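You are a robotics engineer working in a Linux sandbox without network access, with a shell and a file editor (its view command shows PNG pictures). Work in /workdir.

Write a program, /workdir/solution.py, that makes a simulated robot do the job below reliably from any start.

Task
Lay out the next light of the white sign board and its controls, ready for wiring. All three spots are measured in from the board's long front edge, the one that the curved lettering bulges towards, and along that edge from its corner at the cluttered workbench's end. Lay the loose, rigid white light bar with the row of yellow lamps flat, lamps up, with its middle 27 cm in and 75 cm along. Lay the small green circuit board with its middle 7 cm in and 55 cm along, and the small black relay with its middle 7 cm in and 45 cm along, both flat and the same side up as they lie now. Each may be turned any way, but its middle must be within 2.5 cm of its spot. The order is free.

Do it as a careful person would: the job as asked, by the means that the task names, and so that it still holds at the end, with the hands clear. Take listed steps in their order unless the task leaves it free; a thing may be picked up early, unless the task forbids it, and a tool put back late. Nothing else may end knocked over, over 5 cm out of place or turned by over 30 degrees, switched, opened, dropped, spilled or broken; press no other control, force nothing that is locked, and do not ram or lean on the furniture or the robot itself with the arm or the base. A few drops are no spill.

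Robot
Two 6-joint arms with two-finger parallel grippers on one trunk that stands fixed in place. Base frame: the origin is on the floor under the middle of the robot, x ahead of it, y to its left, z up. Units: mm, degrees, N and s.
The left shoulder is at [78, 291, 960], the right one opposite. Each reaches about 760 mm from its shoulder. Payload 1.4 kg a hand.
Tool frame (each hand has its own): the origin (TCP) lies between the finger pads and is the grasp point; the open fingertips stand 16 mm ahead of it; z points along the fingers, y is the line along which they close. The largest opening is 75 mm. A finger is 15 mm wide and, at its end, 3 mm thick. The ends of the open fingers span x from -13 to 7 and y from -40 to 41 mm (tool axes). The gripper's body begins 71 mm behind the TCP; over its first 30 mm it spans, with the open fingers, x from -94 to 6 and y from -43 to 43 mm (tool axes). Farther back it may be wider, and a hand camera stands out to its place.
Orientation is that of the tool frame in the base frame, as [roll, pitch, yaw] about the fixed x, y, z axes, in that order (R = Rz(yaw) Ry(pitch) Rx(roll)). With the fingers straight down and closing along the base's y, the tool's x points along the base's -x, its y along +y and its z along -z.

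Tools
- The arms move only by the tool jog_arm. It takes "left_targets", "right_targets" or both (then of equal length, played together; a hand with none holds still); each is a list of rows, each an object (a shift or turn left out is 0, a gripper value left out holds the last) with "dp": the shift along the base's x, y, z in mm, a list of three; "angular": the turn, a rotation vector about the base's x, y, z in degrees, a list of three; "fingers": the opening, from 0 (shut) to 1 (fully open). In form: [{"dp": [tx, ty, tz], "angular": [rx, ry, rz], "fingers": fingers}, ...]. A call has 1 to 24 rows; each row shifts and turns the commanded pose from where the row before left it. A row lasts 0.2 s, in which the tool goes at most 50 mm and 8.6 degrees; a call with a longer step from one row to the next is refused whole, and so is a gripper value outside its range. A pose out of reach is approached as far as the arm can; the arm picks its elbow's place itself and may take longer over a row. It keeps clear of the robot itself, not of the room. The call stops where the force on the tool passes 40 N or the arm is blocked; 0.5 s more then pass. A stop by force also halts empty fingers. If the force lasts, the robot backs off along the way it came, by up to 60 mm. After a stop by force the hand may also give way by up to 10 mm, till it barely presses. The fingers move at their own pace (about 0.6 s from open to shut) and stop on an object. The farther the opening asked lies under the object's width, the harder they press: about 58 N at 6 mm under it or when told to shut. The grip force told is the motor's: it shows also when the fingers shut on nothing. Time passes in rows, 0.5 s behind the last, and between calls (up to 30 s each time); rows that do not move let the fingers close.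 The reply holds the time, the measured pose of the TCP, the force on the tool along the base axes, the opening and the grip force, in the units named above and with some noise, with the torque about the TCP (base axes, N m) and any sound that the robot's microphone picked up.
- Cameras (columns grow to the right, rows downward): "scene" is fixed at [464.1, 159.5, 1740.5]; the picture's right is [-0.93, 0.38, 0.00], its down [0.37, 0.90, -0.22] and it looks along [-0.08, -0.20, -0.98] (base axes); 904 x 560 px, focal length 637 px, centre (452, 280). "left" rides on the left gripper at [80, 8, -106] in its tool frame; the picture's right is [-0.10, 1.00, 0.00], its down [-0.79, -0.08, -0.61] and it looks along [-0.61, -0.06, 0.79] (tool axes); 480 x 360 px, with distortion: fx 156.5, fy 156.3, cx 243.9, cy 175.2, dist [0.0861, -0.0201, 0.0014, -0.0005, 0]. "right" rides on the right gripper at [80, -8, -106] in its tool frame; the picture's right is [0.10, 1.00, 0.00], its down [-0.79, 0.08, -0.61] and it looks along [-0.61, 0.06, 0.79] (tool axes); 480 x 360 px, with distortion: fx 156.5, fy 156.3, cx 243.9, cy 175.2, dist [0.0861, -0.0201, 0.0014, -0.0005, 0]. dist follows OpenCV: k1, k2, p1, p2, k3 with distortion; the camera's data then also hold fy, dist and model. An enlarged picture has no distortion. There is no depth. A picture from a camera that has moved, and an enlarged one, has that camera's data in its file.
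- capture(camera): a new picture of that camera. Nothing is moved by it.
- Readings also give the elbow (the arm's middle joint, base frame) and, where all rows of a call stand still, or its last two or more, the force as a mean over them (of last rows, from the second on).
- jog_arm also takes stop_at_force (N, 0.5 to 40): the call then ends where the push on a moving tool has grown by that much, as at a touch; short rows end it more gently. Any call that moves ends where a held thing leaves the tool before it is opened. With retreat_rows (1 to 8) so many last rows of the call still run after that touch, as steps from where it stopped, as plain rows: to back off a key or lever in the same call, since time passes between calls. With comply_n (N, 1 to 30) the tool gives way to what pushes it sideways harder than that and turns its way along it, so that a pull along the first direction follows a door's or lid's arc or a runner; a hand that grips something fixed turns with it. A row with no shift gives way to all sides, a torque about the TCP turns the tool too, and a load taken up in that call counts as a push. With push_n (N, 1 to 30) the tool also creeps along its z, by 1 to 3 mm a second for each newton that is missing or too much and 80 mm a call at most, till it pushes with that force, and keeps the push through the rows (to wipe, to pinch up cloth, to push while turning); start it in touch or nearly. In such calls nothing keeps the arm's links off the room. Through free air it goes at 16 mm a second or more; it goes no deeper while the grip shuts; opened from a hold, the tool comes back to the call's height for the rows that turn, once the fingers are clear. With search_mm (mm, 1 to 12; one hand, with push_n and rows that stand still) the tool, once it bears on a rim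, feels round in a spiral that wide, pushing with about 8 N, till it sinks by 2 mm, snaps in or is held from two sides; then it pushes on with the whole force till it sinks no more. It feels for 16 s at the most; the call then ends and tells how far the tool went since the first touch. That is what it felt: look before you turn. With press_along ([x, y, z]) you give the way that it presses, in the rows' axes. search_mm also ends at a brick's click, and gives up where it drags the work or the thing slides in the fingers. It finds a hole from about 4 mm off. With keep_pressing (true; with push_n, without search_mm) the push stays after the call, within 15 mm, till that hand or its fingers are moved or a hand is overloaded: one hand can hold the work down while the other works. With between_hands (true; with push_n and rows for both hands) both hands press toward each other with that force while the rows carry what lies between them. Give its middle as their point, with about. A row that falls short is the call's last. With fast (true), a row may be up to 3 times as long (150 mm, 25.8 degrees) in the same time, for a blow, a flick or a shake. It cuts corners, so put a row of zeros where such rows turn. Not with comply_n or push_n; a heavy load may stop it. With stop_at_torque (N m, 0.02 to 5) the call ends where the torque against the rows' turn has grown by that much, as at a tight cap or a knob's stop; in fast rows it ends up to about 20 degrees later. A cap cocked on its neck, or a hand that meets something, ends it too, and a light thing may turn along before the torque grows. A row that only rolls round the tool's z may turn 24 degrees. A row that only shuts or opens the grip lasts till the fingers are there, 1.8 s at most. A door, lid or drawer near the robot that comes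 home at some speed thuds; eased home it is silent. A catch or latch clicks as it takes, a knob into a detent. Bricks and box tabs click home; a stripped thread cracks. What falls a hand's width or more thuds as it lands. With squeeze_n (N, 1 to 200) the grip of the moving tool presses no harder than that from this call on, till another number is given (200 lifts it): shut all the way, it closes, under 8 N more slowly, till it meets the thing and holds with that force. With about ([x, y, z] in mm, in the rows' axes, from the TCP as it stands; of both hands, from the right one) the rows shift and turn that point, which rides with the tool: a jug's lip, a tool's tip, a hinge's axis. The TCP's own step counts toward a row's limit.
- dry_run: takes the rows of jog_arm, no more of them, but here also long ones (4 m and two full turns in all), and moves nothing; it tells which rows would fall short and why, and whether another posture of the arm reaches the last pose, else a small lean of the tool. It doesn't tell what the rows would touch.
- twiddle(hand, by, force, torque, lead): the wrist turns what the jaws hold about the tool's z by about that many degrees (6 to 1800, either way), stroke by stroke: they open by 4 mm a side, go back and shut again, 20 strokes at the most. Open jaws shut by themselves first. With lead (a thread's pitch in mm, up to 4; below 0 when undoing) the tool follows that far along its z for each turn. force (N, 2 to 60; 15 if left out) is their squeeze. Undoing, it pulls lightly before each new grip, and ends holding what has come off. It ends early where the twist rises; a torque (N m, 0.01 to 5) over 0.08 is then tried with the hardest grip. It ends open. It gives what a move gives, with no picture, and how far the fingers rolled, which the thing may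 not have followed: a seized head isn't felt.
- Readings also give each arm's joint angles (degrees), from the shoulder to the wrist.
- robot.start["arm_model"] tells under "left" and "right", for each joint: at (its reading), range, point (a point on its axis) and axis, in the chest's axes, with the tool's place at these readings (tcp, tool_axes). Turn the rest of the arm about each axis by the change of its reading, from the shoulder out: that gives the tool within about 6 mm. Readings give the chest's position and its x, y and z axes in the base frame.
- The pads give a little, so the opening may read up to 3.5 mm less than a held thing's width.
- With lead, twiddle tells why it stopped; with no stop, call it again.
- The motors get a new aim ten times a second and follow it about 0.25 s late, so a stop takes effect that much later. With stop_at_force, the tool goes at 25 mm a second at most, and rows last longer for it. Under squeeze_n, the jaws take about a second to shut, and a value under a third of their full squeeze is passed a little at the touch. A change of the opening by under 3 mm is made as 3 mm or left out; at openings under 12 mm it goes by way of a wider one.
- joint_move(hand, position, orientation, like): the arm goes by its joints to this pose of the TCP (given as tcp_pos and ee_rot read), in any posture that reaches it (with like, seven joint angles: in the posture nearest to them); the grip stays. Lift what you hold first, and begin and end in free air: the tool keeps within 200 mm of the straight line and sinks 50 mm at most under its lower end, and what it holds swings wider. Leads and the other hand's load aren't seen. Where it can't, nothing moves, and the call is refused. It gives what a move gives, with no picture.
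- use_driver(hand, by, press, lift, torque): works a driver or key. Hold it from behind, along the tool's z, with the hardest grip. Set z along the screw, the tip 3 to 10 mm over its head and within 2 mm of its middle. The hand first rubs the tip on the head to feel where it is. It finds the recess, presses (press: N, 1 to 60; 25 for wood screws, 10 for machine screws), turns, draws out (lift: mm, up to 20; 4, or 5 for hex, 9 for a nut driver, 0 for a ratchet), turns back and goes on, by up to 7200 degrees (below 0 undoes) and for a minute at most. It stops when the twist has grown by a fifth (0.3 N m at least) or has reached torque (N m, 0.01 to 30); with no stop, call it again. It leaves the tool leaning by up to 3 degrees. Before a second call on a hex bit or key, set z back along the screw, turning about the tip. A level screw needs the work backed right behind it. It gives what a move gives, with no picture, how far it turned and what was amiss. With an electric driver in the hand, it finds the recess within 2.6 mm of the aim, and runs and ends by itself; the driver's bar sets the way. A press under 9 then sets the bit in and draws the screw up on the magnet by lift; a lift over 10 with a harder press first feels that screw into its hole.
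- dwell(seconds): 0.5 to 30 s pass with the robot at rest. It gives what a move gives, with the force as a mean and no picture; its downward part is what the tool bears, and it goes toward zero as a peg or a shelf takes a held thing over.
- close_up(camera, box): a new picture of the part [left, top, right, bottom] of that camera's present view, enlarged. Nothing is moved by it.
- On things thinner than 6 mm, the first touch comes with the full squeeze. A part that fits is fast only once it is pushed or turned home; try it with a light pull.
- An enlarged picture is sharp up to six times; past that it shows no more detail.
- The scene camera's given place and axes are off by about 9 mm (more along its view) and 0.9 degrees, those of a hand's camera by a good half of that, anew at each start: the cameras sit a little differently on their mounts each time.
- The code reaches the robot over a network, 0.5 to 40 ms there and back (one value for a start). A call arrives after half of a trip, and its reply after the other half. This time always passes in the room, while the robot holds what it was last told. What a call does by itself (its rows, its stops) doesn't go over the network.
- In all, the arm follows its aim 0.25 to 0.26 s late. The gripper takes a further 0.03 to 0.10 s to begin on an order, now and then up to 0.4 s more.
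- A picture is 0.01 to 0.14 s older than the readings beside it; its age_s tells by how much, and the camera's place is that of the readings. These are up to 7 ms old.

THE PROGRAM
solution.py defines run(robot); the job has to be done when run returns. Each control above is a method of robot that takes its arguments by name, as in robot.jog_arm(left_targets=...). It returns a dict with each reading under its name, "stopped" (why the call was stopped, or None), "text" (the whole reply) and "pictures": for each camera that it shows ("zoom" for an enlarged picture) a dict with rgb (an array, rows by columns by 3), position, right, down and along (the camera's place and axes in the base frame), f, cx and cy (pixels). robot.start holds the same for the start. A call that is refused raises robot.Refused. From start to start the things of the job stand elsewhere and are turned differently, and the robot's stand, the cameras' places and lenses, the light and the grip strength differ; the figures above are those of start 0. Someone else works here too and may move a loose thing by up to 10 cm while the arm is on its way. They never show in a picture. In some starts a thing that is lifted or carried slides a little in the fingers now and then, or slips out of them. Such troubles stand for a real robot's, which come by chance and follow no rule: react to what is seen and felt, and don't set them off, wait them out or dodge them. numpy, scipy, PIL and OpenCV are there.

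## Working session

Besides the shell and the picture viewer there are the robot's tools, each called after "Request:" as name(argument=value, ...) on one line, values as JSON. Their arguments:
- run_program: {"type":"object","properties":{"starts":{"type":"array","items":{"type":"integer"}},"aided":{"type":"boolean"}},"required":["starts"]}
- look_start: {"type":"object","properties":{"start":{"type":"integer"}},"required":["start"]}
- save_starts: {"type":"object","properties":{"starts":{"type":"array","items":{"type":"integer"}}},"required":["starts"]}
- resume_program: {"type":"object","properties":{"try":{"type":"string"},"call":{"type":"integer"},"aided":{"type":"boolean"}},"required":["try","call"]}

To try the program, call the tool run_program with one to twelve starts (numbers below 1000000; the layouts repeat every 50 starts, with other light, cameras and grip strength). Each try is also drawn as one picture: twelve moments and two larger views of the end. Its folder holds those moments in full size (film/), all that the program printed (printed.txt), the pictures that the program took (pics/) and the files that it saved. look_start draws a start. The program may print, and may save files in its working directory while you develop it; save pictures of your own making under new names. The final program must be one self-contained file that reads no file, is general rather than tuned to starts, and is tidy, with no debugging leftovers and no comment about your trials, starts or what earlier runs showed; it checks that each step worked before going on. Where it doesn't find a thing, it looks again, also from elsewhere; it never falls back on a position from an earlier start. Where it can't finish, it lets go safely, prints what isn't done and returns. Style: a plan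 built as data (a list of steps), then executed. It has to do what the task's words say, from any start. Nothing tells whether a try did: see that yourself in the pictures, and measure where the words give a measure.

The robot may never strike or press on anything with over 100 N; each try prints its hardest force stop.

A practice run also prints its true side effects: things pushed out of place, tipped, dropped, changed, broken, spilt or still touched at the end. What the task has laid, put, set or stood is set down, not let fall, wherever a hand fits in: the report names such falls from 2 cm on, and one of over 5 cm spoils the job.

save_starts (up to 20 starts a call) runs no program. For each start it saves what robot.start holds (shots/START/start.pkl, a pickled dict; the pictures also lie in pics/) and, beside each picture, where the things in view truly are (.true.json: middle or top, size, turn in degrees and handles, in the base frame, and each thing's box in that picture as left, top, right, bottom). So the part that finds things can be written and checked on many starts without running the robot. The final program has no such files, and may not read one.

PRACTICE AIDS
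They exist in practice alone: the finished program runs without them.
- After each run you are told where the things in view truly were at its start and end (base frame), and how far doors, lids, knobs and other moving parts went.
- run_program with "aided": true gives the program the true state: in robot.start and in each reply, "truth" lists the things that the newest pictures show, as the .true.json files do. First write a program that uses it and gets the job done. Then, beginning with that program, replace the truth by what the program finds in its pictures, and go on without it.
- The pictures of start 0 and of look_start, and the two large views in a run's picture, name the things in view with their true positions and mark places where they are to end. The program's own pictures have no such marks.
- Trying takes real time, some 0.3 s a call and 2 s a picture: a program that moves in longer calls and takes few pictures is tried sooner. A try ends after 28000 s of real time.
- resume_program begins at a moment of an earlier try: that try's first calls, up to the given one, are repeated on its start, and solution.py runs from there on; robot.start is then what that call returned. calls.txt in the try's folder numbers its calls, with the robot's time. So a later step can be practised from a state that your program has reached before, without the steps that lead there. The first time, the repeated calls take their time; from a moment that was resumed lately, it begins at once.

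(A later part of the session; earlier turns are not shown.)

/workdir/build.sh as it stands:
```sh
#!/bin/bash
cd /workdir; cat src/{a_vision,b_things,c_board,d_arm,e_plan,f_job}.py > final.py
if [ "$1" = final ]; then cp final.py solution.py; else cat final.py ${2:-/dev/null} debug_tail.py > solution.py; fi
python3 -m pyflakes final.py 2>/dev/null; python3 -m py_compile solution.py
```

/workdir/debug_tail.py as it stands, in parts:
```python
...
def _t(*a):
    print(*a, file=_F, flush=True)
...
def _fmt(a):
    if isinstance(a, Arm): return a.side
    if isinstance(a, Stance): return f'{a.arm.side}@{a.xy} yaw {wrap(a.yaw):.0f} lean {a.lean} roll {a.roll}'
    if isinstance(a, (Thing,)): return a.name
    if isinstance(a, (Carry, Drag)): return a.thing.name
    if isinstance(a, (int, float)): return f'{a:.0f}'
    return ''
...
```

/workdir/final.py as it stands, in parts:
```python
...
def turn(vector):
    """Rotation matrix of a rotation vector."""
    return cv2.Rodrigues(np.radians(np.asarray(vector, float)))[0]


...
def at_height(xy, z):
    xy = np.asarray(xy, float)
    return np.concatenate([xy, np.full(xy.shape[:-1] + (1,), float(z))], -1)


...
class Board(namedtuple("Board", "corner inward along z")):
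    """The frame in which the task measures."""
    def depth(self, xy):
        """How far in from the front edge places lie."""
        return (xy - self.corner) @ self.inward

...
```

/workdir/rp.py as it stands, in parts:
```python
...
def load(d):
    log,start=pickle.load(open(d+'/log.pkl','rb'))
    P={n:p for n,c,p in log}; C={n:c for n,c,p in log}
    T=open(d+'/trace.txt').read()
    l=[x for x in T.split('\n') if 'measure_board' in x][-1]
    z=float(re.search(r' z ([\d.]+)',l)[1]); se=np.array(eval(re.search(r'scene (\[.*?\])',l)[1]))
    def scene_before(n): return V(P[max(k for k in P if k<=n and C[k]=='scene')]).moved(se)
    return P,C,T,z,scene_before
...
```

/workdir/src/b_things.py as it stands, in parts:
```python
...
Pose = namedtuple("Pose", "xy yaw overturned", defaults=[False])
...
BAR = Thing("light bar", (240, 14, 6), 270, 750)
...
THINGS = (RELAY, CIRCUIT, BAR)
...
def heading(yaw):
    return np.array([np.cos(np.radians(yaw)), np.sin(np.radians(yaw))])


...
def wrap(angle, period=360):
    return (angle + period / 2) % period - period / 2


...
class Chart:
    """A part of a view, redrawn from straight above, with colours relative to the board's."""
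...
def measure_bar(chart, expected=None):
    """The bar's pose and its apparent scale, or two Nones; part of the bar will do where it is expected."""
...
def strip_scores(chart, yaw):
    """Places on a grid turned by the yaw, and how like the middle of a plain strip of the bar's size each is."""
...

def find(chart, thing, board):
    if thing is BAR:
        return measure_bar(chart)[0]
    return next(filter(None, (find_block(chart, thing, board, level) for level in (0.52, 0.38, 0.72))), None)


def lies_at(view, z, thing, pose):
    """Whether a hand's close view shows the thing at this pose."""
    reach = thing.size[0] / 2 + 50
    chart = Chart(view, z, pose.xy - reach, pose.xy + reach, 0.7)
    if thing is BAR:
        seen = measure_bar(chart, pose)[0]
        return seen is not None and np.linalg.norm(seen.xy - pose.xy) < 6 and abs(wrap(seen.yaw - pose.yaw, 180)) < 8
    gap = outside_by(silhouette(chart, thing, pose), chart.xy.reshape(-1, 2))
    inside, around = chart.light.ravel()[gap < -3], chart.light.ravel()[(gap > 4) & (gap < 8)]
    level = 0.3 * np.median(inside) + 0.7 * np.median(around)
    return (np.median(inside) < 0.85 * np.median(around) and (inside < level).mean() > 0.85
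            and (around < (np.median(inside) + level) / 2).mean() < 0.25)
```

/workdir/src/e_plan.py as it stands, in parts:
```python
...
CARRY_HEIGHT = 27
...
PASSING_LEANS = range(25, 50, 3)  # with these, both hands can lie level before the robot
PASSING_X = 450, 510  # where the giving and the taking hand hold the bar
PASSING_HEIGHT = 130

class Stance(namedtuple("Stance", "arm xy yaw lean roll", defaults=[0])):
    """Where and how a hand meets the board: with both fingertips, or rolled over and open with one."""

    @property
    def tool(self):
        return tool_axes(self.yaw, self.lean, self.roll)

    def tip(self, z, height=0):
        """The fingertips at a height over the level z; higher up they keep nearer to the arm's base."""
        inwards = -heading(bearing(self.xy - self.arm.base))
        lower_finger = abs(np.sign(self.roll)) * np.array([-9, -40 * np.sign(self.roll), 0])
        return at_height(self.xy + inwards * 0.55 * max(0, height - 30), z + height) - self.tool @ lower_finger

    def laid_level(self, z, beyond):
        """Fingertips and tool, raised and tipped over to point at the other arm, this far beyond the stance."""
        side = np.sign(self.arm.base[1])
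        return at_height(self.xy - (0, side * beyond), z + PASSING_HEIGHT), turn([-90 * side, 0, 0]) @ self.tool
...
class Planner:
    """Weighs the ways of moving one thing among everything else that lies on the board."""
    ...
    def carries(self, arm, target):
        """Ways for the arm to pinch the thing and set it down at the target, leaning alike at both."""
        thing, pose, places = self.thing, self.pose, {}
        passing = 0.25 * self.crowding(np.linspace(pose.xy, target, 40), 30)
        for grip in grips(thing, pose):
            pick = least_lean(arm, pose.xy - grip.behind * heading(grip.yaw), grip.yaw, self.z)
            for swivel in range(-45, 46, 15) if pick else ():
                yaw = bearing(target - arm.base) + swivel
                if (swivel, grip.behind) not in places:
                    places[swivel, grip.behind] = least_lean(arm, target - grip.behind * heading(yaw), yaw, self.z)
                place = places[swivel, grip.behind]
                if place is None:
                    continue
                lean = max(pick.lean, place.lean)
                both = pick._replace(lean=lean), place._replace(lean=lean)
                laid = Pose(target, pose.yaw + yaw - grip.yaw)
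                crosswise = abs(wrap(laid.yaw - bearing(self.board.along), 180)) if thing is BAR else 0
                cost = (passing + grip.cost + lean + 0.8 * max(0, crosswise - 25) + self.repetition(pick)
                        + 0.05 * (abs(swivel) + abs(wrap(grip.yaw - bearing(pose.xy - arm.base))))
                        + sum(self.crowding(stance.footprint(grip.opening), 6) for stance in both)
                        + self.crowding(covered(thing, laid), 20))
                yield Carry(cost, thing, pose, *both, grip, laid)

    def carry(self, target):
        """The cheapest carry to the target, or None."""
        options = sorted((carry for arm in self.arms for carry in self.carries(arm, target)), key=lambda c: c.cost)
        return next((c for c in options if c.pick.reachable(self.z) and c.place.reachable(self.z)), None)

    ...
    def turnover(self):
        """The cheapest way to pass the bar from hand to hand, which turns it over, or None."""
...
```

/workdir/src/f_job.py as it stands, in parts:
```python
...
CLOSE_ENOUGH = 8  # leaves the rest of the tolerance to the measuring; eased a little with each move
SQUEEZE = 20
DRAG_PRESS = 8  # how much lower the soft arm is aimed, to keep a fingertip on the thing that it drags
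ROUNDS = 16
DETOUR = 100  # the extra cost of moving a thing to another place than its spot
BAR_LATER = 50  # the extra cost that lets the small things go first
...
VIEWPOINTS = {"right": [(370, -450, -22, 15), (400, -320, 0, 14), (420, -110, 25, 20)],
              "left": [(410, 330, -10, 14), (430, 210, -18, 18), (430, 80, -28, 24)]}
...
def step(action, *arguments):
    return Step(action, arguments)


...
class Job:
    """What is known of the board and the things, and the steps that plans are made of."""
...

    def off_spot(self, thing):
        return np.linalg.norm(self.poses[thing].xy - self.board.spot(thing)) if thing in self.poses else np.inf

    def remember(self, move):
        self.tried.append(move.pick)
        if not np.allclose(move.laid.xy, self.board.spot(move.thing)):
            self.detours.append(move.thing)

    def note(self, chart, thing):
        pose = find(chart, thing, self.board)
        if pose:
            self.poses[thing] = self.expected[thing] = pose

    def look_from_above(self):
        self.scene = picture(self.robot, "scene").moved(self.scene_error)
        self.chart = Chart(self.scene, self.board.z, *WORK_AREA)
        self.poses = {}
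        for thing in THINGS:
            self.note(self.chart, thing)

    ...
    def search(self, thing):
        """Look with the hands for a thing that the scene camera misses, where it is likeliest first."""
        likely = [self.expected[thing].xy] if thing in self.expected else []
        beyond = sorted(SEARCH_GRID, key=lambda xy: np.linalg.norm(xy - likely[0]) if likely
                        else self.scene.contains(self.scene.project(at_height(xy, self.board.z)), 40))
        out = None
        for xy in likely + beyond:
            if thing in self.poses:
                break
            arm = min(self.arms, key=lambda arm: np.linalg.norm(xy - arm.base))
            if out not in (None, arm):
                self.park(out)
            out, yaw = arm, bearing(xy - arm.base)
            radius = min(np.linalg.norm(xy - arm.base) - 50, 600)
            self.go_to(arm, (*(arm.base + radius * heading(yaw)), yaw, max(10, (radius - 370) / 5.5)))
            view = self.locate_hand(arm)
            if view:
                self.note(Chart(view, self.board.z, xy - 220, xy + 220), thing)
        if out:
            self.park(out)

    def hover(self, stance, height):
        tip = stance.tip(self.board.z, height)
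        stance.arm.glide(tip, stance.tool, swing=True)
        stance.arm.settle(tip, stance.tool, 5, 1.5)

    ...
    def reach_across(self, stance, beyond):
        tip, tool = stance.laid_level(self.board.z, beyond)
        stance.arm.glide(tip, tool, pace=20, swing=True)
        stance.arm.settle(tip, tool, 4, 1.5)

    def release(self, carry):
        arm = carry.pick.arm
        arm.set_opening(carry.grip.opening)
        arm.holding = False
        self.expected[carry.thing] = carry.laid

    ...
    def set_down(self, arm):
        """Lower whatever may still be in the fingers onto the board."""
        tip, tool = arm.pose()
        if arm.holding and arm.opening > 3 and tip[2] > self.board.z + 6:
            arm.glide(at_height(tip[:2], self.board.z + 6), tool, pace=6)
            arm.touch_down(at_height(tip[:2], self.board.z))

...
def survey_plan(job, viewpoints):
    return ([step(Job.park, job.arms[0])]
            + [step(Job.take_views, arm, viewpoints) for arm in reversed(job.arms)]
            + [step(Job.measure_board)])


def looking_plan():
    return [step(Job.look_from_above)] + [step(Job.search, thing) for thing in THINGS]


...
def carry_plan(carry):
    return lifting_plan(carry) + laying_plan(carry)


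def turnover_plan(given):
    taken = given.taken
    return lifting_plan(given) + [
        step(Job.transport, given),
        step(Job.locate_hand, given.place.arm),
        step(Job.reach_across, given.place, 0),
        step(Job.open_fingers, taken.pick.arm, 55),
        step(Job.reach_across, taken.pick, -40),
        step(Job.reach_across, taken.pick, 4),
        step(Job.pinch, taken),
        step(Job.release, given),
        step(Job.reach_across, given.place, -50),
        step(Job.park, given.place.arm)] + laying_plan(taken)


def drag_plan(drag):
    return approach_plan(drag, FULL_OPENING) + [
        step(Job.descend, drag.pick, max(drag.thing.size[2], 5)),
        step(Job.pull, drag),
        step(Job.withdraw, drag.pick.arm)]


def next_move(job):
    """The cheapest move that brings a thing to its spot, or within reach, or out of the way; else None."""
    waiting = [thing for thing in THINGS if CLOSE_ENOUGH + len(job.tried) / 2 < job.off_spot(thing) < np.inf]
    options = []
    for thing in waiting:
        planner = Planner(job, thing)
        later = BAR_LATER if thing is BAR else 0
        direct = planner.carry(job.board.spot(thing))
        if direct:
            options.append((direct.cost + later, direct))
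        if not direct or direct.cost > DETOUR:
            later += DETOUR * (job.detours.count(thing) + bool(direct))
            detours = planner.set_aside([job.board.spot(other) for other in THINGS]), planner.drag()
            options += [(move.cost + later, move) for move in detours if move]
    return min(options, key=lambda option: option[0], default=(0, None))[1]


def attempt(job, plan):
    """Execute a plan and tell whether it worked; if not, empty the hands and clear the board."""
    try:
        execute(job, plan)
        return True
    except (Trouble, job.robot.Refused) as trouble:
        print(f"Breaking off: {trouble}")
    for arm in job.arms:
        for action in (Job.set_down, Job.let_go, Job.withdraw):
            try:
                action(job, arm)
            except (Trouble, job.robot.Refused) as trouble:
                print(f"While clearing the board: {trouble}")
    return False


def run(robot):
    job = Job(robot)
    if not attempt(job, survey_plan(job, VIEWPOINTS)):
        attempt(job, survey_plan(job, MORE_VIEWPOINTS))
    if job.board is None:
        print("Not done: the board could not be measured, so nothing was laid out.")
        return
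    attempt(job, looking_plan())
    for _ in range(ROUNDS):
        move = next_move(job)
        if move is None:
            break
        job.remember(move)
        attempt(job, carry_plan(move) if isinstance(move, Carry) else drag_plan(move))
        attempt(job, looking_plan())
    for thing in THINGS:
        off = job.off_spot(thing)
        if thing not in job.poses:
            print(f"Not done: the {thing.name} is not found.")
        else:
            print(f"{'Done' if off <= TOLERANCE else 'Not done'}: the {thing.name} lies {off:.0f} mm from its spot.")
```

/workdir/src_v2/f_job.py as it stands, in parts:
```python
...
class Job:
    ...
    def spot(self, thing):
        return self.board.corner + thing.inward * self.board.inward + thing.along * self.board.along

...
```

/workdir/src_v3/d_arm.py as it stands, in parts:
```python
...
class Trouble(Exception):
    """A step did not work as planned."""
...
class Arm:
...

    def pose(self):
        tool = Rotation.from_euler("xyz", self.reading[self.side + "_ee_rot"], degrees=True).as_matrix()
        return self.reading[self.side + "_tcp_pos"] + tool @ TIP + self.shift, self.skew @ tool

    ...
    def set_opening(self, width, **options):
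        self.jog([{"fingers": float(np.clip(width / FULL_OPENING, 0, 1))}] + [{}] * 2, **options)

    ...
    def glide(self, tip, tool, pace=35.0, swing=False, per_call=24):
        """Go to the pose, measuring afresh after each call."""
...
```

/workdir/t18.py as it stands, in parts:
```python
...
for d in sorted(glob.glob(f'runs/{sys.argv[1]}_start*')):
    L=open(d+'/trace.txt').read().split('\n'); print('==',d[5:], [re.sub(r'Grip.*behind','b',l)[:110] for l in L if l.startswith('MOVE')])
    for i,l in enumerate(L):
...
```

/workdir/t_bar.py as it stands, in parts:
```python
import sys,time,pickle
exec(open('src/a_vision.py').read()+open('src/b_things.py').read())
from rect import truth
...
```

```bash
cd /workdir && python3 - <<'EOF'
def sub(f,a,b):
    s=open(f).read(); assert s.count(a)==1,(f,a,s.count(a)); open(f,'w').write(s.replace(a,b))
f='src/b_things.py'
sub(f,'''def find(chart, thing, board):
''','''def find_overturned_bar(chart, board):
    """The bar by the long edges of its shiny back, or None."""
    best, highest = None, 0.42
    for yaw in range(180):
        xy, scores = strip_scores(chart, yaw)
        scores *= board.depth(xy) > 10
        if scores.max() > highest:
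            best, highest = Pose(xy[np.unravel_index(scores.argmax(), scores.shape)].copy(), yaw, True), scores.max()
    return best


def find(chart, thing, board):
''')
sub(f,'''        seen = measure_bar(chart, pose)[0]
        return seen is not None and np.linalg.norm(seen.xy - pose.xy) < 6 and abs(wrap(seen.yaw - pose.yaw, 180)) < 8
''','''        seen = measure_bar(chart, pose)[0]
        if seen is None or pose.overturned:
            return seen is None and pose.overturned
        return np.linalg.norm(seen.xy - pose.xy) < 6 and abs(wrap(seen.yaw - pose.yaw, 180)) < 8
''')
f='src/e_plan.py'
sub(f,'PASSING_X = 450, 510','PASSING_X = 490, 550')
sub(f,'PASSING_HEIGHT = 130','PASSING_HEIGHT = 110')
sub(f,'''                laid = Pose(target, pose.yaw + yaw - grip.yaw)
''','''                laid = pose._replace(xy=target, yaw=pose.yaw + yaw - grip.yaw)
''')
f='src/f_job.py'
sub(f,'''    def off_spot(self, thing):
        return np.linalg.norm(self.poses[thing].xy - self.board.spot(thing)) if thing in self.poses else np.inf
''','''    def off_spot(self, thing):
        return np.linalg.norm(self.poses[thing].xy - self.board.spot(thing))
''')
sub(f,'''    def hover(self, stance, height):
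''','''    def search_overturned_bar(self):
        """A bar that has slipped out on its way may have come to lie with its lamps down."""
        if BAR in self.expected and BAR not in self.poses:
            middle = (self.expected[BAR].xy + self.board.spot(BAR)) / 2
            chart = Chart(self.scene, self.board.z + BAR.size[2], middle - 300, middle + 300)
            self.note(BAR, find_overturned_bar(chart, self.board))

    def hover(self, stance, height):
''')
sub(f,'''    def note(self, chart, thing):
        pose = find(chart, thing, self.board)
        if pose:''','''    def note(self, thing, pose):
        if pose:''')
sub(f,'self.note(self.chart, thing)','self.note(thing, find(self.chart, thing, self.board))')
sub(f,'self.note(Chart(view, self.board.z, xy - 220, xy + 220), thing)','self.note(thing, find(Chart(view, self.board.z, xy - 220, xy + 220), thing, self.board))')
sub(f,'''    def release(self, carry):
''','''    def feel_across(self, carry):
        """Reach ever farther towards the other hand, until the fingers shut on what it holds; then take that."""
        arm = carry.pick.arm
        for beyond in range(-4, 37, 8):
            self.reach_across(carry.pick, beyond)
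            arm.set_opening(0, squeeze_n=SQUEEZE / 2)
            felt = arm.opening > carry.thing.size[1] - 5
            arm.set_opening(WIDE_OPENING)
            if felt:
                self.reach_across(carry.pick, beyond + 5)
                return
        raise Trouble(f"the {arm.side} hand does not feel the {carry.thing.name}")

    def release(self, carry):
''')
sub(f,'"""Reach ever farther towards the other hand, until the fingers shut on what it holds; then take that."""','"""Reach ever farther towards the other hand, until the fingers would shut well on what it holds."""')
sub(f,'''        step(Job.open_fingers, taken.pick.arm, 55),
        step(Job.reach_across, taken.pick, -40),
        step(Job.reach_across, taken.pick, 4),
''','''        step(Job.open_fingers, taken.pick.arm, WIDE_OPENING),
        step(Job.reach_across, taken.pick, -40),
        step(Job.feel_across, taken),
''')
sub(f,'''SQUEEZE = 20
''','''SQUEEZE = 20
WIDE_OPENING = 55
''')
sub(f,'''        """Lower whatever may still be in the fingers onto the board."""
        tip, tool = arm.pose()
        if arm.holding and arm.opening > 3 and tip[2] > self.board.z + 6:
            arm.glide(at_height(tip[:2], self.board.z + 6), tool, pace=6)
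''','''        """Lower whatever may still be in the fingers onto the board, righting a hand that is tipped over."""
        tip, tool = arm.pose()
        if arm.loaded and tip[2] > self.board.z + 6:
            tool = turn([-np.degrees(np.arcsin(tool[2, 1])), 0, 0]) @ tool
            arm.glide(at_height(tip[:2], min(tip[2], self.board.z + CARRY_HEIGHT)), tool, pace=12)
            arm.glide(at_height(tip[:2], self.board.z + 6), tool, pace=6)
''')
sub(f,'''    for arm in job.arms:
        for action in (Job.set_down''','''    for arm in sorted(job.arms, key=lambda arm: arm.loaded):
        for action in (Job.set_down''')
sub(f,'''    return [step(Job.look_from_above)] + [step(Job.search, thing) for thing in THINGS]
''','''    return ([step(Job.look_from_above)]
            + [step(Job.search, thing) for thing in THINGS]
            + [step(Job.search_overturned_bar)])
''')
sub(f,'''def next_move(job):
    """The cheapest move that brings a thing to its spot, or within reach, or out of the way; else None."""
    waiting = [thing for thing in THINGS if CLOSE_ENOUGH + len(job.tried) / 2 < job.off_spot(thing) < np.inf]
    options = []
    for thing in waiting:
        planner = Planner(job, thing)
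        later = BAR_LATER if thing is BAR else 0
        direct = planner.carry(job.board.spot(thing))
''','''PLANS = {Carry: carry_plan, Drag: drag_plan, Turnover: turnover_plan}


def next_move(job):
    """The cheapest move that rights a thing or brings it to its spot, within reach or out of the way; or None."""
    options = []
    for thing, pose in job.poses.items():
        if not pose.overturned and job.off_spot(thing) <= CLOSE_ENOUGH + len(job.tried) / 2:
            continue
        planner = Planner(job, thing)
        later = BAR_LATER if thing is BAR else 0
        direct = planner.turnover() if pose.overturned else planner.carry(job.board.spot(thing))
''')
sub(f,'attempt(job, carry_plan(move) if isinstance(move, Carry) else drag_plan(move))','attempt(job, PLANS[type(move)](move))')
sub(f,'''        off = job.off_spot(thing)
        if thing not in job.poses:
            print(f"Not done: the {thing.name} is not found.")
        else:
''','''        if thing not in job.poses:
            print(f"Not done: the {thing.name} is not found.")
        elif job.poses[thing].overturned:
            print(f"Not done: the {thing.name} lies upside down.")
        else:
            off = job.off_spot(thing)
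''')
sub('src/d_arm.py','''    def pose(self):
''','''    @property
    def loaded(self):
        return self.holding and self.opening > 3

    def pose(self):
''')
s=open('debug_tail.py').read().replace('(Carry, Drag)','(Carry, Drag, Turnover)'); open('debug_tail.py','w').write(s)
EOF
cat > t21.py <<'EOF'
from rp import *
import resource
for d in sorted(glob.glob('runs/01[34]_start*'))+sorted(glob.glob('runs/01[78]_start*')):
    P,C,T,z,sb=load(d); n=max(P)
    m=re.search(r'measure_board \[ *([-\d.]+) +([-\d.]+) *\] ([-\d.]+)',T); a=float(m[3])
    B=Board(np.array([float(m[1]),float(m[2])]),heading(a),heading(a+90),z)
    mid=B.spot(BAR)+(-50,30); t0=time.time()
    ch=Chart(sb(n),z+6,mid-300,mid+300)
    print(d[5:],find_overturned_bar(ch,B),'%.1f'%(time.time()-t0),resource.getrusage(0).ru_maxrss//1000)
EOF
python3 t21.py
```

```text
013_start20 Pose(xy=array([551. , 134.6]), yaw=117, overturned=True) 5.3 187
013_start21 Pose(xy=array([591.3,  82.6]), yaw=113, overturned=True) 5.2 197
013_start22 Pose(xy=array([598.6,  32.9]), yaw=61, overturned=True) 5.2 202
013_start23 None 5.1 202
013_start24 Pose(xy=array([603.6, 137.1]), yaw=119, overturned=True) 5.2 202
013_start25 Pose(xy=array([552.5, 135.7]), yaw=117, overturned=True) 5.2 203
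013_start26 Pose(xy=array([657.6,  77.3]), yaw=116, overturned=True) 5.2 214
013_start27 Pose(xy=array([594.3, 138.2]), yaw=118, overturned=True) 5.2 214
014_start28 Pose(xy=array([651.5,  89.4]), yaw=116, overturned=True) 5.2 214
014_start29 Pose(xy=array([594.9,  44. ]), yaw=124, overturned=True) 5.2 214
014_start30 Pose(xy=array([655.9, 130.9]), yaw=135, overturned=True) 5.2 214
014_start31 Pose(xy=array([429.4, 248.6]), yaw=92, overturned=True) 5.2 214
014_start32 Pose(xy=array([596.9,  88. ]), yaw=114, overturned=True) 5.2 214
014_start33 Pose(xy=array([760.2, 174.9]), yaw=92, overturned=True) 5.4 214
014_start34 Pose(xy=array([560.7, 143.8]), yaw=118, overturned=True) 5.3 214
014_start35 None 5.3 214
017_start20 Pose(xy=array([449.6,  79. ]), yaw=179, overturned=True) 5.1 215
017_start21 Pose(xy=array([454.8,   1.6]), yaw=0, overturned=True) 5.4 216
018_start22 Pose(xy=array([450.7, -39.1]), yaw=1, overturned=True) 5.2 216
018_start23 Pose(xy=array([454.7,  43. ]), yaw=0, overturned=True) 5.1 216
018_start24 Pose(xy=array([466.5, -39.6]), yaw=1, overturned=True) 5.3 216
018_start25 Pose(xy=array([449. ,  40.7]), yaw=1, overturned=True) 5.4 216
018_start26 None 5.4 216
018_start27 Pose(xy=array([457.1,  37.3]), yaw=1, overturned=True) 5.1 223
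018_start28 Pose(xy=array([456.8, -26.6]), yaw=4, overturned=True) 5.2 223
018_start29 Pose(xy=array([426.2, 108.8]), yaw=9, overturned=True) 5.0 223
```

```bash
cd /workdir && grep -n "board.depth(xy) > 10" src/b_things.py && grep measure_board runs/014_start33/trace.txt | cut -c1-70 && python3 - <<'EOF'
def sub(f,a,b):
    s=open(f).read(); assert s.count(a)==1,(f,a,s.count(a)); open(f,'w').write(s.replace(a,b))
f='/workdir/src/b_things.py'
sub(f,'''    """The bar by the long edges of its shiny back, or None."""''','''    """The bar by the long edges of its shiny back, between the front edge and a little past its spot; or None."""''')
sub(f,'''        scores *= board.depth(xy) > 10
''','''        depth = board.depth(xy)
        scores *= (depth > 10) & (depth < BAR.inward + 60)
''')
EOF
cat > probe3.py <<'EOF'


def run(robot):
    job = Job(robot)
    attempt(job, survey_plan(job, VIEWPOINTS))
    attempt(job, looking_plan())
    t = Planner(job, BAR).turnover()
    _t('MOVE', t.cost, _fmt(t.pick), _fmt(t.place), _fmt(t.taken.place), t.grip)
    attempt(job, turnover_plan(t))
    attempt(job, looking_plan())
    for _ in range(ROUNDS):
        move = next_move(job)
        if move is None:
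            break
        job.remember(move)
        attempt(job, PLANS[type(move)](move))
        attempt(job, looking_plan())
    print({t.name: (round(job.off_spot(t), 1), p.overturned) for t, p in job.poses.items()})
EOF
./build.sh debug probe3.py
```

```text
205:        scores *= board.depth(xy) > 10
 24 measure_board [ 280.7 -613.6] 0.41 z 817.60 scene [5.69, -11.7, 7.
```

Request:
run_program(starts=[26,29,20,21])

```text
start 26: the program ran to its end; ended at 344 s after 218 calls; force stops 0; side effects: none; picture: runs/019_start26/film.png
truly, at the start (base frame, mm): small green circuit board middle [694.0, 57.0, 824.0], turned -156.0 degrees; sign board top [790.0, -50.0, 820.0], turned -90.0 degrees; small black relay middle [689.0, -17.0, 824.0], turned -173.0 degrees; warm white light bar middle [409.0, 217.0, 823.0], turned -90.0 degrees
truly, at the end (base frame, mm): small green circuit board middle [450.0, -112.0, 824.0], turned 134.0 degrees; sign board top [790.0, -50.0, 820.0], turned -90.0 degrees; small black relay middle [449.0, -208.0, 824.0], turned -167.0 degrees; warm white light bar middle [648.0, 93.0, 823.0], turned -64.0 degrees; curled blue liner scrap middle [555.0, -369.0, 834.0], its own corners [[588.0, -442.0, 837.0], [585.0, -339.0, 829.0], [589.0, -337.0, 827.0], [588.0, -437.0, 837.0]], 66% lying open
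truly, parts that move: black smartphone side button slides from 0 (shut) to 1 (open) mm: -0 at the start, -0 to -0 on the way, -0 at the end
Breaking off: the left arm stopped in row 2 (left hand): the held thing left the tool; the commanded pose is now the measured one
Breaking off: the left hand does not see the light bar where it was
{'relay': (np.float64(3.1), False), 'circuit board': (np.float64(4.4), False), 'light bar': (np.float64(1.4), False)}

start 29: the program ran to its end; ended at 721 s after 402 calls; force stops 0; side effects: none; picture: runs/019_start29/film.png
truly, at the start (base frame, mm): small green circuit board middle [550.0, -77.0, 824.0], turned 18.0 degrees; sign board top [740.0, -100.0, 820.0], turned -90.0 degrees; small black relay middle [501.0, -189.0, 824.0], turned 3.0 degrees; warm white light bar middle [405.0, 104.0, 823.0], turned -90.0 degrees; curled blue liner scrap middle [505.0, -419.0, 834.0], its own corners [[538.0, -492.0, 837.0], [535.0, -389.0, 829.0], [539.0, -387.0, 827.0], [538.0, -487.0, 837.0]], 66% lying open; self-adhesive light strip middle [633.0, -390.0, 829.0], its own corners [[602.0, -395.0, 821.0], [981.0, -255.0, 823.0], [981.0, -255.0, 829.0], [600.0, -400.0, 821.0]], 98% lying open; blue backing liner middle [635.0, -390.0, 829.0], its own corners [[562.0, -379.0, 826.0], [980.0, -254.0, 823.0], [980.0, -254.0, 829.0], [561.0, -383.0, 822.0]], 99% lying open
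truly, at the end (base frame, mm): small green circuit board middle [397.0, -162.0, 824.0], turned 21.0 degrees; sign board top [740.0, -100.0, 820.0], turned -90.0 degrees; small black relay middle [398.0, -262.0, 824.0], turned 5.0 degrees; warm white light bar middle [601.0, 42.0, 823.0], turned 108.0 degrees; curled blue liner scrap middle [505.0, -419.0, 834.0], its own corners [[538.0, -492.0, 837.0], [535.0, -389.0, 829.0], [539.0, -387.0, 827.0], [538.0, -487.0, 837.0]], 66% lying open; self-adhesive light strip middle [633.0, -390.0, 829.0], its own corners [[602.0, -395.0, 821.0], [981.0, -255.0, 823.0], [981.0, -255.0, 829.0], [600.0, -400.0, 821.0]], 98% lying open; blue backing liner middle [635.0, -390.0, 829.0], its own corners [[562.0, -379.0, 826.0], [980.0, -254.0, 823.0], [980.0, -254.0, 829.0], [561.0, -383.0, 822.0]], 99% lying open
{'relay': (np.float64(0.1), False), 'circuit board': (np.float64(0.2), False), 'light bar': (np.float64(5.0), False)}

start 20: the program ran to its end; ended at 212 s after 144 calls; force stops 0; side effects: none; picture: runs/019_start20/film.png
truly, at the start (base frame, mm): small green circuit board middle [498.0, 9.0, 824.0], turned -114.0 degrees; sign board top [690.0, 0.0, 820.0], turned -90.0 degrees; small black relay middle [563.0, 15.0, 824.0], turned -32.0 degrees; warm white light bar middle [460.0, 196.0, 824.0], turned -90.0 degrees; curled blue liner scrap middle [455.0, -319.0, 834.0], its own corners [[488.0, -392.0, 837.0], [485.0, -289.0, 829.0], [489.0, -287.0, 827.0], [488.0, -387.0, 837.0]], 66% lying open; self-adhesive light strip middle [584.0, -290.0, 829.0], its own corners [[552.0, -295.0, 821.0], [931.0, -155.0, 823.0], [931.0, -155.0, 829.0], [551.0, -299.0, 821.0]], 98%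 lying open; blue backing liner middle [585.0, -290.0, 829.0], its own corners [[512.0, -279.0, 826.0], [930.0, -154.0, 823.0], [930.0, -154.0, 829.0], [511.0, -283.0, 822.0]], 99% lying open; black smartphone middle [743.0, 127.0, 825.0], turned -134.0 degrees
truly, at the end (base frame, mm): small green circuit board middle [349.0, -59.0, 824.0], turned -140.0 degrees; small black relay middle [348.0, -161.0, 824.0], turned -58.0 degrees; warm white light bar middle [550.0, 138.0, 823.0], turned -63.0 degrees; curled blue liner scrap middle [455.0, -319.0, 834.0], its own corners [[488.0, -392.0, 837.0], [485.0, -289.0, 829.0], [489.0, -287.0, 827.0], [488.0, -387.0, 837.0]], 66% lying open; self-adhesive light strip middle [584.0, -290.0, 829.0], its own corners [[552.0, -295.0, 821.0], [931.0, -155.0, 823.0], [931.0, -155.0, 829.0], [551.0, -299.0, 821.0]], 98% lying open; blue backing liner middle [585.0, -290.0, 829.0], its own corners [[512.0, -279.0, 826.0], [930.0, -154.0, 823.0], [930.0, -154.0, 829.0], [511.0, -283.0, 822.0]], 99% lying open
truly, parts that move: black smartphone side button slides from 0 (shut) to 1 (open) mm: -0 at the start, -0 to -0 on the way, -0 at the end
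Breaking off: the left hand does not see the light bar where it was
{'relay': (np.float64(1.5), False), 'circuit board': (np.float64(1.0), False), 'light bar': (np.float64(3.2), False)}

start 21: the program ran to its end; ended at 650 s after 370 calls; force stops 0; side effects: none; picture: runs/019_start21/film.png
truly, at the start (base frame, mm): small green circuit board middle [588.0, -45.0, 824.0], turned -160.0 degrees; sign board top [740.0, -50.0, 820.0], turned -90.0 degrees; small black relay middle [527.0, -126.0, 824.0], turned 146.0 degrees; warm white light bar middle [499.0, 105.0, 824.0], turned -90.0 degrees; curled blue liner scrap middle [505.0, -369.0, 834.0], its own corners [[538.0, -442.0, 837.0], [535.0, -339.0, 829.0], [539.0, -337.0, 827.0], [538.0, -437.0, 837.0]], 66% lying open; self-adhesive light strip middle [633.0, -340.0, 829.0], its own corners [[602.0, -345.0, 821.0], [981.0, -205.0, 823.0], [981.0, -205.0, 829.0], [600.0, -350.0, 821.0]], 98% lying open; blue backing liner middle [635.0, -340.0, 829.0], its own corners [[562.0, -329.0, 826.0], [980.0, -204.0, 823.0], [980.0, -204.0, 829.0], [561.0, -333.0, 822.0]], 99% lying open
truly, at the end (base frame, mm): small green circuit board middle [399.0, -110.0, 824.0], turned -152.0 degrees; sign board top [740.0, -50.0, 820.0], turned -90.0 degrees; small black relay middle [399.0, -212.0, 824.0], turned -166.0 degrees; warm white light bar middle [599.0, 87.0, 823.0], turned -67.0 degrees; curled blue liner scrap middle [505.0, -369.0, 834.0], its own corners [[538.0, -442.0, 837.0], [535.0, -339.0, 829.0], [539.0, -337.0, 827.0], [538.0, -437.0, 837.0]], 66% lying open
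truly, parts that move: black smartphone side button slides from 0 (shut) to 1 (open) mm: -0 at the start, -0 to -0 on the way, -0 at the end
{'relay': (np.float64(2.2), False), 'circuit board': (np.float64(3.3), False), 'light bar': (np.float64(1.3), False)}
```

```bash
cd /workdir && for s in 26 29 20 21; do echo == $s; grep -E 'MOVE|TROUBLE|feel_across|reach_across|leant|search_over|descend.*yaw 0 |release light|locate_hand' runs/019_start$s/trace.txt | sed -E 's/array//g; s/ roll 0//g; s/Grip.*behind/b/; s/, opening.*//; s/ shift.*//' | grep -v -E 'locate_hand|search_over' | cut -c1-125; done; sed -n '/pinch/,/TROUBLE/p' runs/019_start26/trace.txt | head -20 | cut -c1-150
```

```text
== 26
MOVE 58.4390243902439 left@[411.7 219.8] yaw 90 lean 25 left@[490   0] yaw 0 lean 25 right@[550   0] yaw 0 lean 31 b=0
   TROUBLE the left arm stopped in row 2 (left hand): the held thing left the tool; the commanded pose is now the measured on
MOVE Drag circuit board cost 52 left@[696.8  60.8] yaw -21 lean 50 roll 90 -> [612.3  92.5] 24  2.6s
MOVE Drag relay cost 53 right@[692.2 -12.9] yaw 24 lean 53 roll 90 -> [597.2 -56. ] 98  3.1s
MOVE Carry relay cost 39 right@[601.  -48.6] yaw 19 lean 37 -> [ 451.9 -205.6] 104  3.5s
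MOVE Carry circuit board cost 57 left@[623.8  84.1] yaw 26 lean 46 -> [ 451.5 -105.6] 134  3.1s
MOVE Carry light bar cost 75 left@[405.9 222.3] yaw -89 lean 43 -> [650.7  95.2] 131  1.3s
   TROUBLE the left hand does not see the light bar where it was
MOVE Carry light bar cost 78 left@[405.  272.3] yaw -89 lean 40 -> [650.7  95.2] 116  1.2s
213 release light bar | h 2.6 op 33.9 0.1
== 29
MOVE 55.853658536585364 right@[402.9 103.1] yaw 91 lean 25 right@[490  80] yaw 0 lean 25 left@[550  80] yaw 0 lean 25 b=0
 60 reach_across right@[490  80] yaw 0 lean 25 0 | err [  1.    0.3 111.9] [90.   0.5 -0.4] op 13.1 16.4
 64 reach_across left@[550  80] yaw 0 lean 25 -40 | err [  0.   40.6 110.4] [-89.8  -0.6   0. ] op 55.1 0.1
 77 feel_across light bar | h 113.1 op 54.7 0.0
 79 release light bar | h 105.8 op 34.0 0.0
 81 reach_across right@[490  80] yaw 0 lean 25 -50 | err [ -0.7 -50.  110. ] [90.2 -0.1  0.2] op 34.0 0.1
 95 descend left@[550  80] yaw 0 lean 25 | err [ 0.7 -0.6  1.5] [-0.  -0.3 -0.1] op 13.5 17.1
 96 release light bar | h 2.2 op 34.4 0.1
MOVE Carry relay cost 25 right@[ 500.  -188.4] yaw 5 lean 10 -> [ 400.8 -262.1] 96  2.2s
MOVE Carry circuit board cost 26 right@[547.7 -76.6] yaw 19 lean 22 -> [ 399.4 -162.1] 22  1.7s
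MOVE Turnover light bar cost 64 left@[477.8  80.5] yaw 0 lean 25 -> [490 -40] 0  0.9s
319 descend left@[477.8  80.5] yaw 0 lean 25 | err [ 1.1 -0.8  2.1] [-0.1  0.1 -0.2] op 34.4 0.0
328 reach_across left@[490 -40] yaw 0 lean 25 0 | err [  1.7  -3.  109.9] [-89.3   0.4   0.3] op 13.1 16.6
332 reach_across right@[550 -40] yaw 0 lean 28 -40 | err [  1.1 -41.7 109.6] [90.  -0.2 -0.1] op 55.1 0.0
339 feel_across light bar | h 109.5 op 55.3 0.0
341 release light bar | h 112.3 op 34.0 0.1
343 reach_across left@[490 -40] yaw 0 lean 25 -50 | err [ -1.   49.9 106.9] [-89.8   0.2   0.2] op 34.0 0.0
357 descend right@[550 -40] yaw 0 lean 28 | err [-0.1 -0.3  1.2] [ 0.1  0.  -0.1] op 13.1 16.2
358 release light bar | h 1.2 op 34.2 0.0
MOVE Carry light bar cost 61 left@[502.3 -38.6] yaw 1 lean 40 -> [596.6  40.7] -71  1.4s
397 release light bar | h 1.3 op 34.0 0.0
== 20
MOVE 92.18466898954703 left@[461.1 195.1] yaw -90 lean 25 left@[490  80] yaw 0 lean 25 right@[550  80] yaw 0 lean 46 b=0
   TROUBLE the left hand does not see the light bar where it was
MOVE Carry circuit board cost 30 right@[497.3   5.5] yaw 65 lean 19 -> [348.9 -59.4] 40  2.3s
MOVE Carry relay cost 29 left@[560.6  15.8] yaw -29 lean 28 -> [ 348.6 -159.4] 32  1.8s
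MOVE Carry light bar cost 42 left@[461.1 220. ] yaw -90 lean 13 -> [549.4 140. ] 117  1.0s
140 release light bar | h 3.2 op 34.0 0.1
== 21
MOVE 88.48083623693378 left@[491.6 101.2] yaw -90 lean 25 left@[490  40] yaw 0 lean 25 right@[550  40] yaw 0 lean 37 b=0
 49 reach_across left@[490  40] yaw 0 lean 25 0 | err [ -0.4  -1.1 107.4] [-89.7   0.4   0.6] op 13.2 19.4
 54 reach_across right@[550  40] yaw 0 lean 37 -40 | err [  2.  -40.3 110. ] [90.  -0.3  0.1] op 54.9 0.0
 58 feel_across light bar | h 107.4 op 54.6 0.0
 60 release light bar | h 109.2 op 34.2 0.1
 61 reach_across left@[490  40] yaw 0 lean 25 -50 | err [ -0.3  48.8 106.4] [-89.8   0.4   0. ] op 34.2 0.1
 73 descend right@[550  40] yaw 0 lean 37 | err [2.5 1.7 1.6] [-0.3 -0.4  0.1] op 13.4 16.7
 74 release light bar | h 1.8 op 33.6 0.0
MOVE Carry relay cost 24 right@[ 516.4 -127.6] yaw -33 lean 10 -> [ 389.3 -215.8] 104  1.9s
MOVE Carry circuit board cost 31 right@[577.  -49.5] yaw 19 lean 28 -> [ 389.6 -115.8] 29  1.4s
MOVE Turnover light bar cost 56 right@[499.7  42.1] yaw 0 lean 28 -> [490  40] 0  0.8s
285 descend right@[499.7  42.1] yaw 0 lean 28 | err [-0.9 -1.5  1.3] [-0.3  0.7  0. ] op 33.0 0.7
294 reach_across right@[490  40] yaw 0 lean 28 0 | err [ -1.9   0.7 108.2] [90.   0.7 -0.6] op 13.2 17.0
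298 reach_across left@[550  40] yaw 0 lean 25 -40 | err [ -1.2  39.1 109.8] [-90.1  -0.2  -0.3] op 55.2 0.0
308 feel_across light bar | h 110.0 op 54.9 0.0
310 release light bar | h 110.3 op 34.2 0.0
312 reach_across right@[490  40] yaw 0 lean 28 -50 | err [ -1.2 -51.1 108.5] [90.   0.4 -0. ] op 34.2 0.0
327 descend left@[550  40] yaw 0 lean 25 | err [-0.5 -0.1  3.7] [-0.   0.2  0. ] op 13.4 17.1
328 release light bar | h 4.3 op 34.2 0.1
MOVE Carry light bar cost 41 left@[477.9  39.6] yaw 1 lean 31 -> [590.1  83.6] 113  1.2s
365 release light bar | h 2.4 op 33.9 0.1
 41 pinch light bar | h 1.5 perr [-0.5 -1.1  1.5] op 13.3 16.4
      . 42 left 4 [-1.   0.4 25.5] [402.5, 219.1, 843.5] [177.5, 26.1, -91.8] 14.0 [0.3, 0.1, -2.9]
      ! 43 stopped in row 2 (left hand): the held thing left the tool; the commanded pose is now the measured one []
      . 43 left 2 [ 5.  -1.4 15.1] [407.0, 217.6, 853.5] [178.7, 25.7, -91.0] 0.0 [1.1, 0.6, -0.3]
   TROUBLE the left arm stopped in row 2 (left hand): the held thing left the tool; the commanded pose is now the measured one
116 pinch relay | h 1.5 perr [4.8 0.8 1.5] op 23.0 16.4
      . 117 right 4 [-3.9 -2.1 25.6] [590.1, -55.8, 839.0] [-179.2, 33.3, -162.4] 23.0 [-4.8, -2.3, -0.6]
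      . 118 right 2 [ 5.3  2.5 16.3] [594.3, -53.5, 849.1] [-179.5, 34.2, -162.6] 23.0 [-2.5, -1.6, -2.0]
      . 119 right 1 [2.  0.6 8.2] [596.7, -53.5, 854.5] [-179.7, 35.2, -162.8] 23.0 [5.7, 3.8, -0.9]
119 lift relay | h 22.1 op 23.0 16.6
      . 120 right 6 [-51.8 -66.5   1.8] [544.4, -118.0, 861.7] [-179.4, 35.3, -164.9] 23.0 [6.6, 2.3, -0.1]
      . 121 right 6 [-57.9 -58.6  -1.4] [488.1, -175.4, 861.1] [-179.3, 35.6, -166.6] 23.0 [8.0, 1.9, -1.0]
      . 122 right 4 [-43.5 -34.7  -1.8] [444.2, -209.7, 859.8] [-179.7, 35.7, -168.0] 23.0 [5.1, 2.1, -0.8]
122 transport relay | h 27.5 op 23.0 16.1
      reg 0/2
124 locate_hand right | h 27.4 op 23.0 16.6 shift [0.8 3.1 7.8] skew [ 0.7 -1.3  1.7]
      . 125 right 1 [ 0.5 -0.4 -7.4] [445.3, -210.6, 857.7] [-179.7, 36.4, -168.2] 23.0 [-0.4, 1.3, 0.7]
      . 126 right 1 [-0.5  0.4 -5.9] [444.8, -210.8, 853.3] [-179.6, 36.1, -167.8] 23.0 [-1.3, 0.4, 1.0]
      . 127 right 1 [-0.1  0.6 -2.4] [443.9, -210.9, 850.1] [-179.5, 35.6, -167.8] 23.0 [-5.2, -1.1, 0.8]
      . 128 right 2 [ 0.7  0.8 -9.8] [446.8, -209.5, 842.4] [-179.5, 35.6, -167.8] 23.0 [-1.2, 0.5, 1.9]
```

```bash
cd /workdir && ./build.sh && awk 'length>120' final.py; echo built
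```

```text
built
```

Request:
run_program(starts=[31,81,56,78,76])

```text
start 31: the program ran to its end; ended at 224 s after 151 calls; force stops 0; side effects: none; picture: runs/020_start31/film.png
truly, at the start (base frame, mm): small green circuit board middle [524.0, 114.0, 824.0], turned 34.0 degrees; sign board top [690.0, 0.0, 820.0], turned -90.0 degrees; small black relay middle [620.0, -121.0, 824.0], turned -22.0 degrees; warm white light bar middle [437.0, 251.0, 824.0], turned -90.0 degrees; curled blue liner scrap middle [455.0, -319.0, 834.0], its own corners [[488.0, -392.0, 837.0], [485.0, -289.0, 829.0], [489.0, -287.0, 827.0], [488.0, -387.0, 837.0]], 66% lying open; self-adhesive light strip middle [583.0, -290.0, 829.0], its own corners [[552.0, -295.0, 821.0], [931.0, -155.0, 823.0], [931.0, -155.0, 829.0], [550.0, -300.0, 821.0]], 98% lying open; blue backing liner middle [585.0, -290.0, 829.0], its own corners [[512.0, -279.0, 826.0], [930.0, -154.0, 823.0], [930.0, -154.0, 829.0], [511.0, -283.0, 822.0]], 99% lying open
truly, at the end (base frame, mm): small green circuit board middle [348.0, -61.0, 824.0], turned 39.0 degrees; sign board top [690.0, 0.0, 820.0], turned -90.0 degrees; small black relay middle [351.0, -157.0, 824.0], turned 27.0 degrees; warm white light bar middle [547.0, 141.0, 823.0], turned -63.0 degrees; curled blue liner scrap middle [455.0, -319.0, 834.0], its own corners [[488.0, -392.0, 837.0], [485.0, -289.0, 829.0], [489.0, -287.0, 827.0], [488.0, -387.0, 837.0]], 66% lying open; self-adhesive light strip middle [583.0, -290.0, 829.0], its own corners [[552.0, -295.0, 821.0], [931.0, -155.0, 823.0], [931.0, -155.0, 829.0], [550.0, -300.0, 821.0]], 98% lying open; blue backing liner middle [585.0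, -290.0, 829.0], its own corners [[512.0, -279.0, 826.0], [930.0, -154.0, 823.0], [930.0, -154.0, 829.0], [511.0, -283.0, 822.0]], 99% lying open
truly, parts that move: black smartphone side button slides from 0 (shut) to 1 (open) mm: -0 at the start, -0 to -0 on the way, -0 at the end
Breaking off: the left arm stopped in row 3 (left hand): the held thing left the tool; the commanded pose is now the measured one
Done: the relay lies 5 mm from its spot.
Done: the circuit board lies 0 mm from its spot.
Done: the light bar lies 2 mm from its spot.

start 81: the program ran to its end; ended at 185 s after 127 calls; force stops 0; side effects: none; picture: runs/020_start81/film.png
truly, at the start (base frame, mm): small green circuit board middle [524.0, 114.0, 824.0], turned 34.0 degrees; sign board top [690.0, 0.0, 820.0], turned -90.0 degrees; small black relay middle [620.0, -121.0, 824.0], turned -22.0 degrees; warm white light bar middle [437.0, 251.0, 824.0], turned -90.0 degrees; curled blue liner scrap middle [455.0, -319.0, 834.0], its own corners [[488.0, -392.0, 837.0], [485.0, -289.0, 829.0], [489.0, -287.0, 827.0], [488.0, -387.0, 837.0]], 66% lying open; self-adhesive light strip middle [583.0, -290.0, 829.0], its own corners [[552.0, -295.0, 821.0], [931.0, -155.0, 823.0], [931.0, -155.0, 829.0], [550.0, -300.0, 821.0]], 98% lying open; blue backing liner middle [585.0, -290.0, 829.0], its own corners [[512.0, -279.0, 826.0], [930.0, -154.0, 823.0], [930.0, -154.0, 829.0], [511.0, -283.0, 822.0]], 99% lying open; black smartphone middle [743.0, 127.0, 825.0], turned -134.0 degrees
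truly, at the end (base frame, mm): small green circuit board middle [347.0, -63.0, 824.0], turned -52.0 degrees; sign board top [690.0, 0.0, 820.0], turned -90.0 degrees; small black relay middle [350.0, -157.0, 824.0], turned 26.0 degrees; warm white light bar middle [546.0, 140.0, 823.0], turned -63.0 degrees; curled blue liner scrap middle [455.0, -319.0, 834.0], its own corners [[488.0, -392.0, 837.0], [485.0, -289.0, 829.0], [489.0, -287.0, 827.0], [488.0, -387.0, 837.0]], 66% lying open; self-adhesive light strip middle [583.0, -290.0, 829.0], its own corners [[552.0, -295.0, 821.0], [931.0, -155.0, 823.0], [931.0, -155.0, 829.0], [550.0, -300.0, 821.0]], 98% lying open; blue backing liner middle [585.0, -290.0, 829.0], its own corners [[512.0, -279.0, 826.0], [930.0, -154.0, 823.0], [930.0, -154.0, 829.0], [511.0, -283.0, 822.0]], 99% lying open
truly, parts that move: black smartphone side button slides from 0 (shut) to 1 (open) mm: -0 at the start, -0 to -0 on the way, -0 at the end
Done: the relay lies 4 mm from its spot.
Done: the circuit board lies 3 mm from its spot.
Done: the light bar lies 2 mm from its spot.

start 56: the program ran to its end; ended at 248 s after 170 calls; force stops 0; side effects: none; picture: runs/020_start56/film.png
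truly, at the start (base frame, mm): small green circuit board middle [601.0, 93.0, 824.0], turned -119.0 degrees; sign board top [740.0, -50.0, 820.0], turned -90.0 degrees; small black relay middle [619.0, -4.0, 824.0], turned 123.0 degrees; warm white light bar middle [362.0, 62.0, 823.0], turned -90.0 degrees; curled blue liner scrap middle [505.0, -369.0, 834.0], its own corners [[538.0, -442.0, 837.0], [535.0, -339.0, 829.0], [539.0, -337.0, 827.0], [538.0, -437.0, 837.0]], 66% lying open; self-adhesive light strip middle [633.0, -340.0, 829.0], its own corners [[602.0, -345.0, 821.0], [981.0, -205.0, 823.0], [981.0, -205.0, 829.0], [600.0, -350.0, 821.0]], 98% lying open; blue backing liner middle [635.0, -340.0, 829.0], its own corners [[562.0, -329.0, 826.0], [980.0, -204.0, 823.0], [980.0, -204.0, 829.0], [561.0, -333.0, 822.0]], 99% lying open
truly, at the end (base frame, mm): small green circuit board middle [401.0, -113.0, 824.0], turned -152.0 degrees; sign board top [740.0, -50.0, 820.0], turned -90.0 degrees; small black relay middle [400.0, -214.0, 824.0], turned 123.0 degrees; warm white light bar middle [600.0, 88.0, 823.0], turned -67.0 degrees; curled blue liner scrap middle [505.0, -369.0, 834.0], its own corners [[538.0, -442.0, 837.0], [535.0, -339.0, 829.0], [539.0, -337.0, 827.0], [538.0, -437.0, 837.0]], 66% lying open
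truly, parts that move: black smartphone side button slides from 0 (shut) to 1 (open) mm: -0 at the start, -0 to -0 on the way, -0 at the end
Breaking off: the left arm stopped in row 4 (left hand): the held thing left the tool; the commanded pose is now the measured one
Done: the relay lies 3 mm from its spot.
Done: the circuit board lies 3 mm from its spot.
Done: the light bar lies 3 mm from its spot.

start 78: the program ran to its end; ended at 203 s after 142 calls; force stops 0; side effects: none; picture: runs/020_start78/film.png
truly, at the start (base frame, mm): small green circuit board middle [623.0, -12.0, 824.0], turned -58.0 degrees; sign board top [790.0, -50.0, 820.0], turned -90.0 degrees; small black relay middle [642.0, -97.0, 824.0], turned 48.0 degrees; warm white light bar middle [509.0, 208.0, 823.0], turned -90.0 degrees; curled blue liner scrap middle [555.0, -369.0, 834.0], its own corners [[588.0, -442.0, 837.0], [585.0, -339.0, 829.0], [589.0, -337.0, 827.0], [588.0, -437.0, 837.0]], 66% lying open
truly, at the end (base frame, mm): small green circuit board middle [449.0, -113.0, 824.0], turned -46.0 degrees; sign board top [790.0, -50.0, 820.0], turned -90.0 degrees; small black relay middle [449.0, -209.0, 824.0], turned 13.0 degrees; warm white light bar middle [649.0, 87.0, 823.0], turned -65.0 degrees; curled blue liner scrap middle [555.0, -369.0, 834.0], its own corners [[588.0, -442.0, 837.0], [585.0, -339.0, 829.0], [589.0, -337.0, 827.0], [588.0, -437.0, 837.0]], 66% lying open
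truly, parts that move: black smartphone side button slides from 0 (shut) to 1 (open) mm: -0 at the start, -0 to -0 on the way, -0 at the end
Done: the relay lies 3 mm from its spot.
Done: the circuit board lies 2 mm from its spot.
Done: the light bar lies 2 mm from its spot.

start 76: the program ran to its end; ended at 288 s after 194 calls; force stops 0; side effects: none; picture: runs/020_start76/film.png
truly, at the start (base frame, mm): small green circuit board middle [694.0, 57.0, 824.0], turned -156.0 degrees; sign board top [790.0, -50.0, 820.0], turned -90.0 degrees; small black relay middle [689.0, -17.0, 824.0], turned -173.0 degrees; warm white light bar middle [409.0, 217.0, 823.0], turned -90.0 degrees; curled blue liner scrap middle [555.0, -369.0, 834.0], its own corners [[588.0, -442.0, 837.0], [585.0, -339.0, 829.0], [589.0, -337.0, 827.0], [588.0, -437.0, 837.0]], 66% lying open
truly, at the end (base frame, mm): small green circuit board middle [449.0, -114.0, 824.0], turned 135.0 degrees; sign board top [790.0, -50.0, 820.0], turned -90.0 degrees; small black relay middle [449.0, -213.0, 824.0], turned -165.0 degrees; warm white light bar middle [650.0, 87.0, 823.0], turned -50.0 degrees; curled blue liner scrap middle [555.0, -369.0, 834.0], its own corners [[588.0, -442.0, 837.0], [585.0, -339.0, 829.0], [589.0, -337.0, 827.0], [588.0, -437.0, 837.0]], 66% lying open
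truly, parts that move: black smartphone side button slides from 0 (shut) to 1 (open) mm: -0 at the start, -0 to -0 on the way, -0 at the end
Done: the relay lies 2 mm from its spot.
Done: the circuit board lies 4 mm from its spot.
Done: the light bar lies 4 mm from its spot.
```

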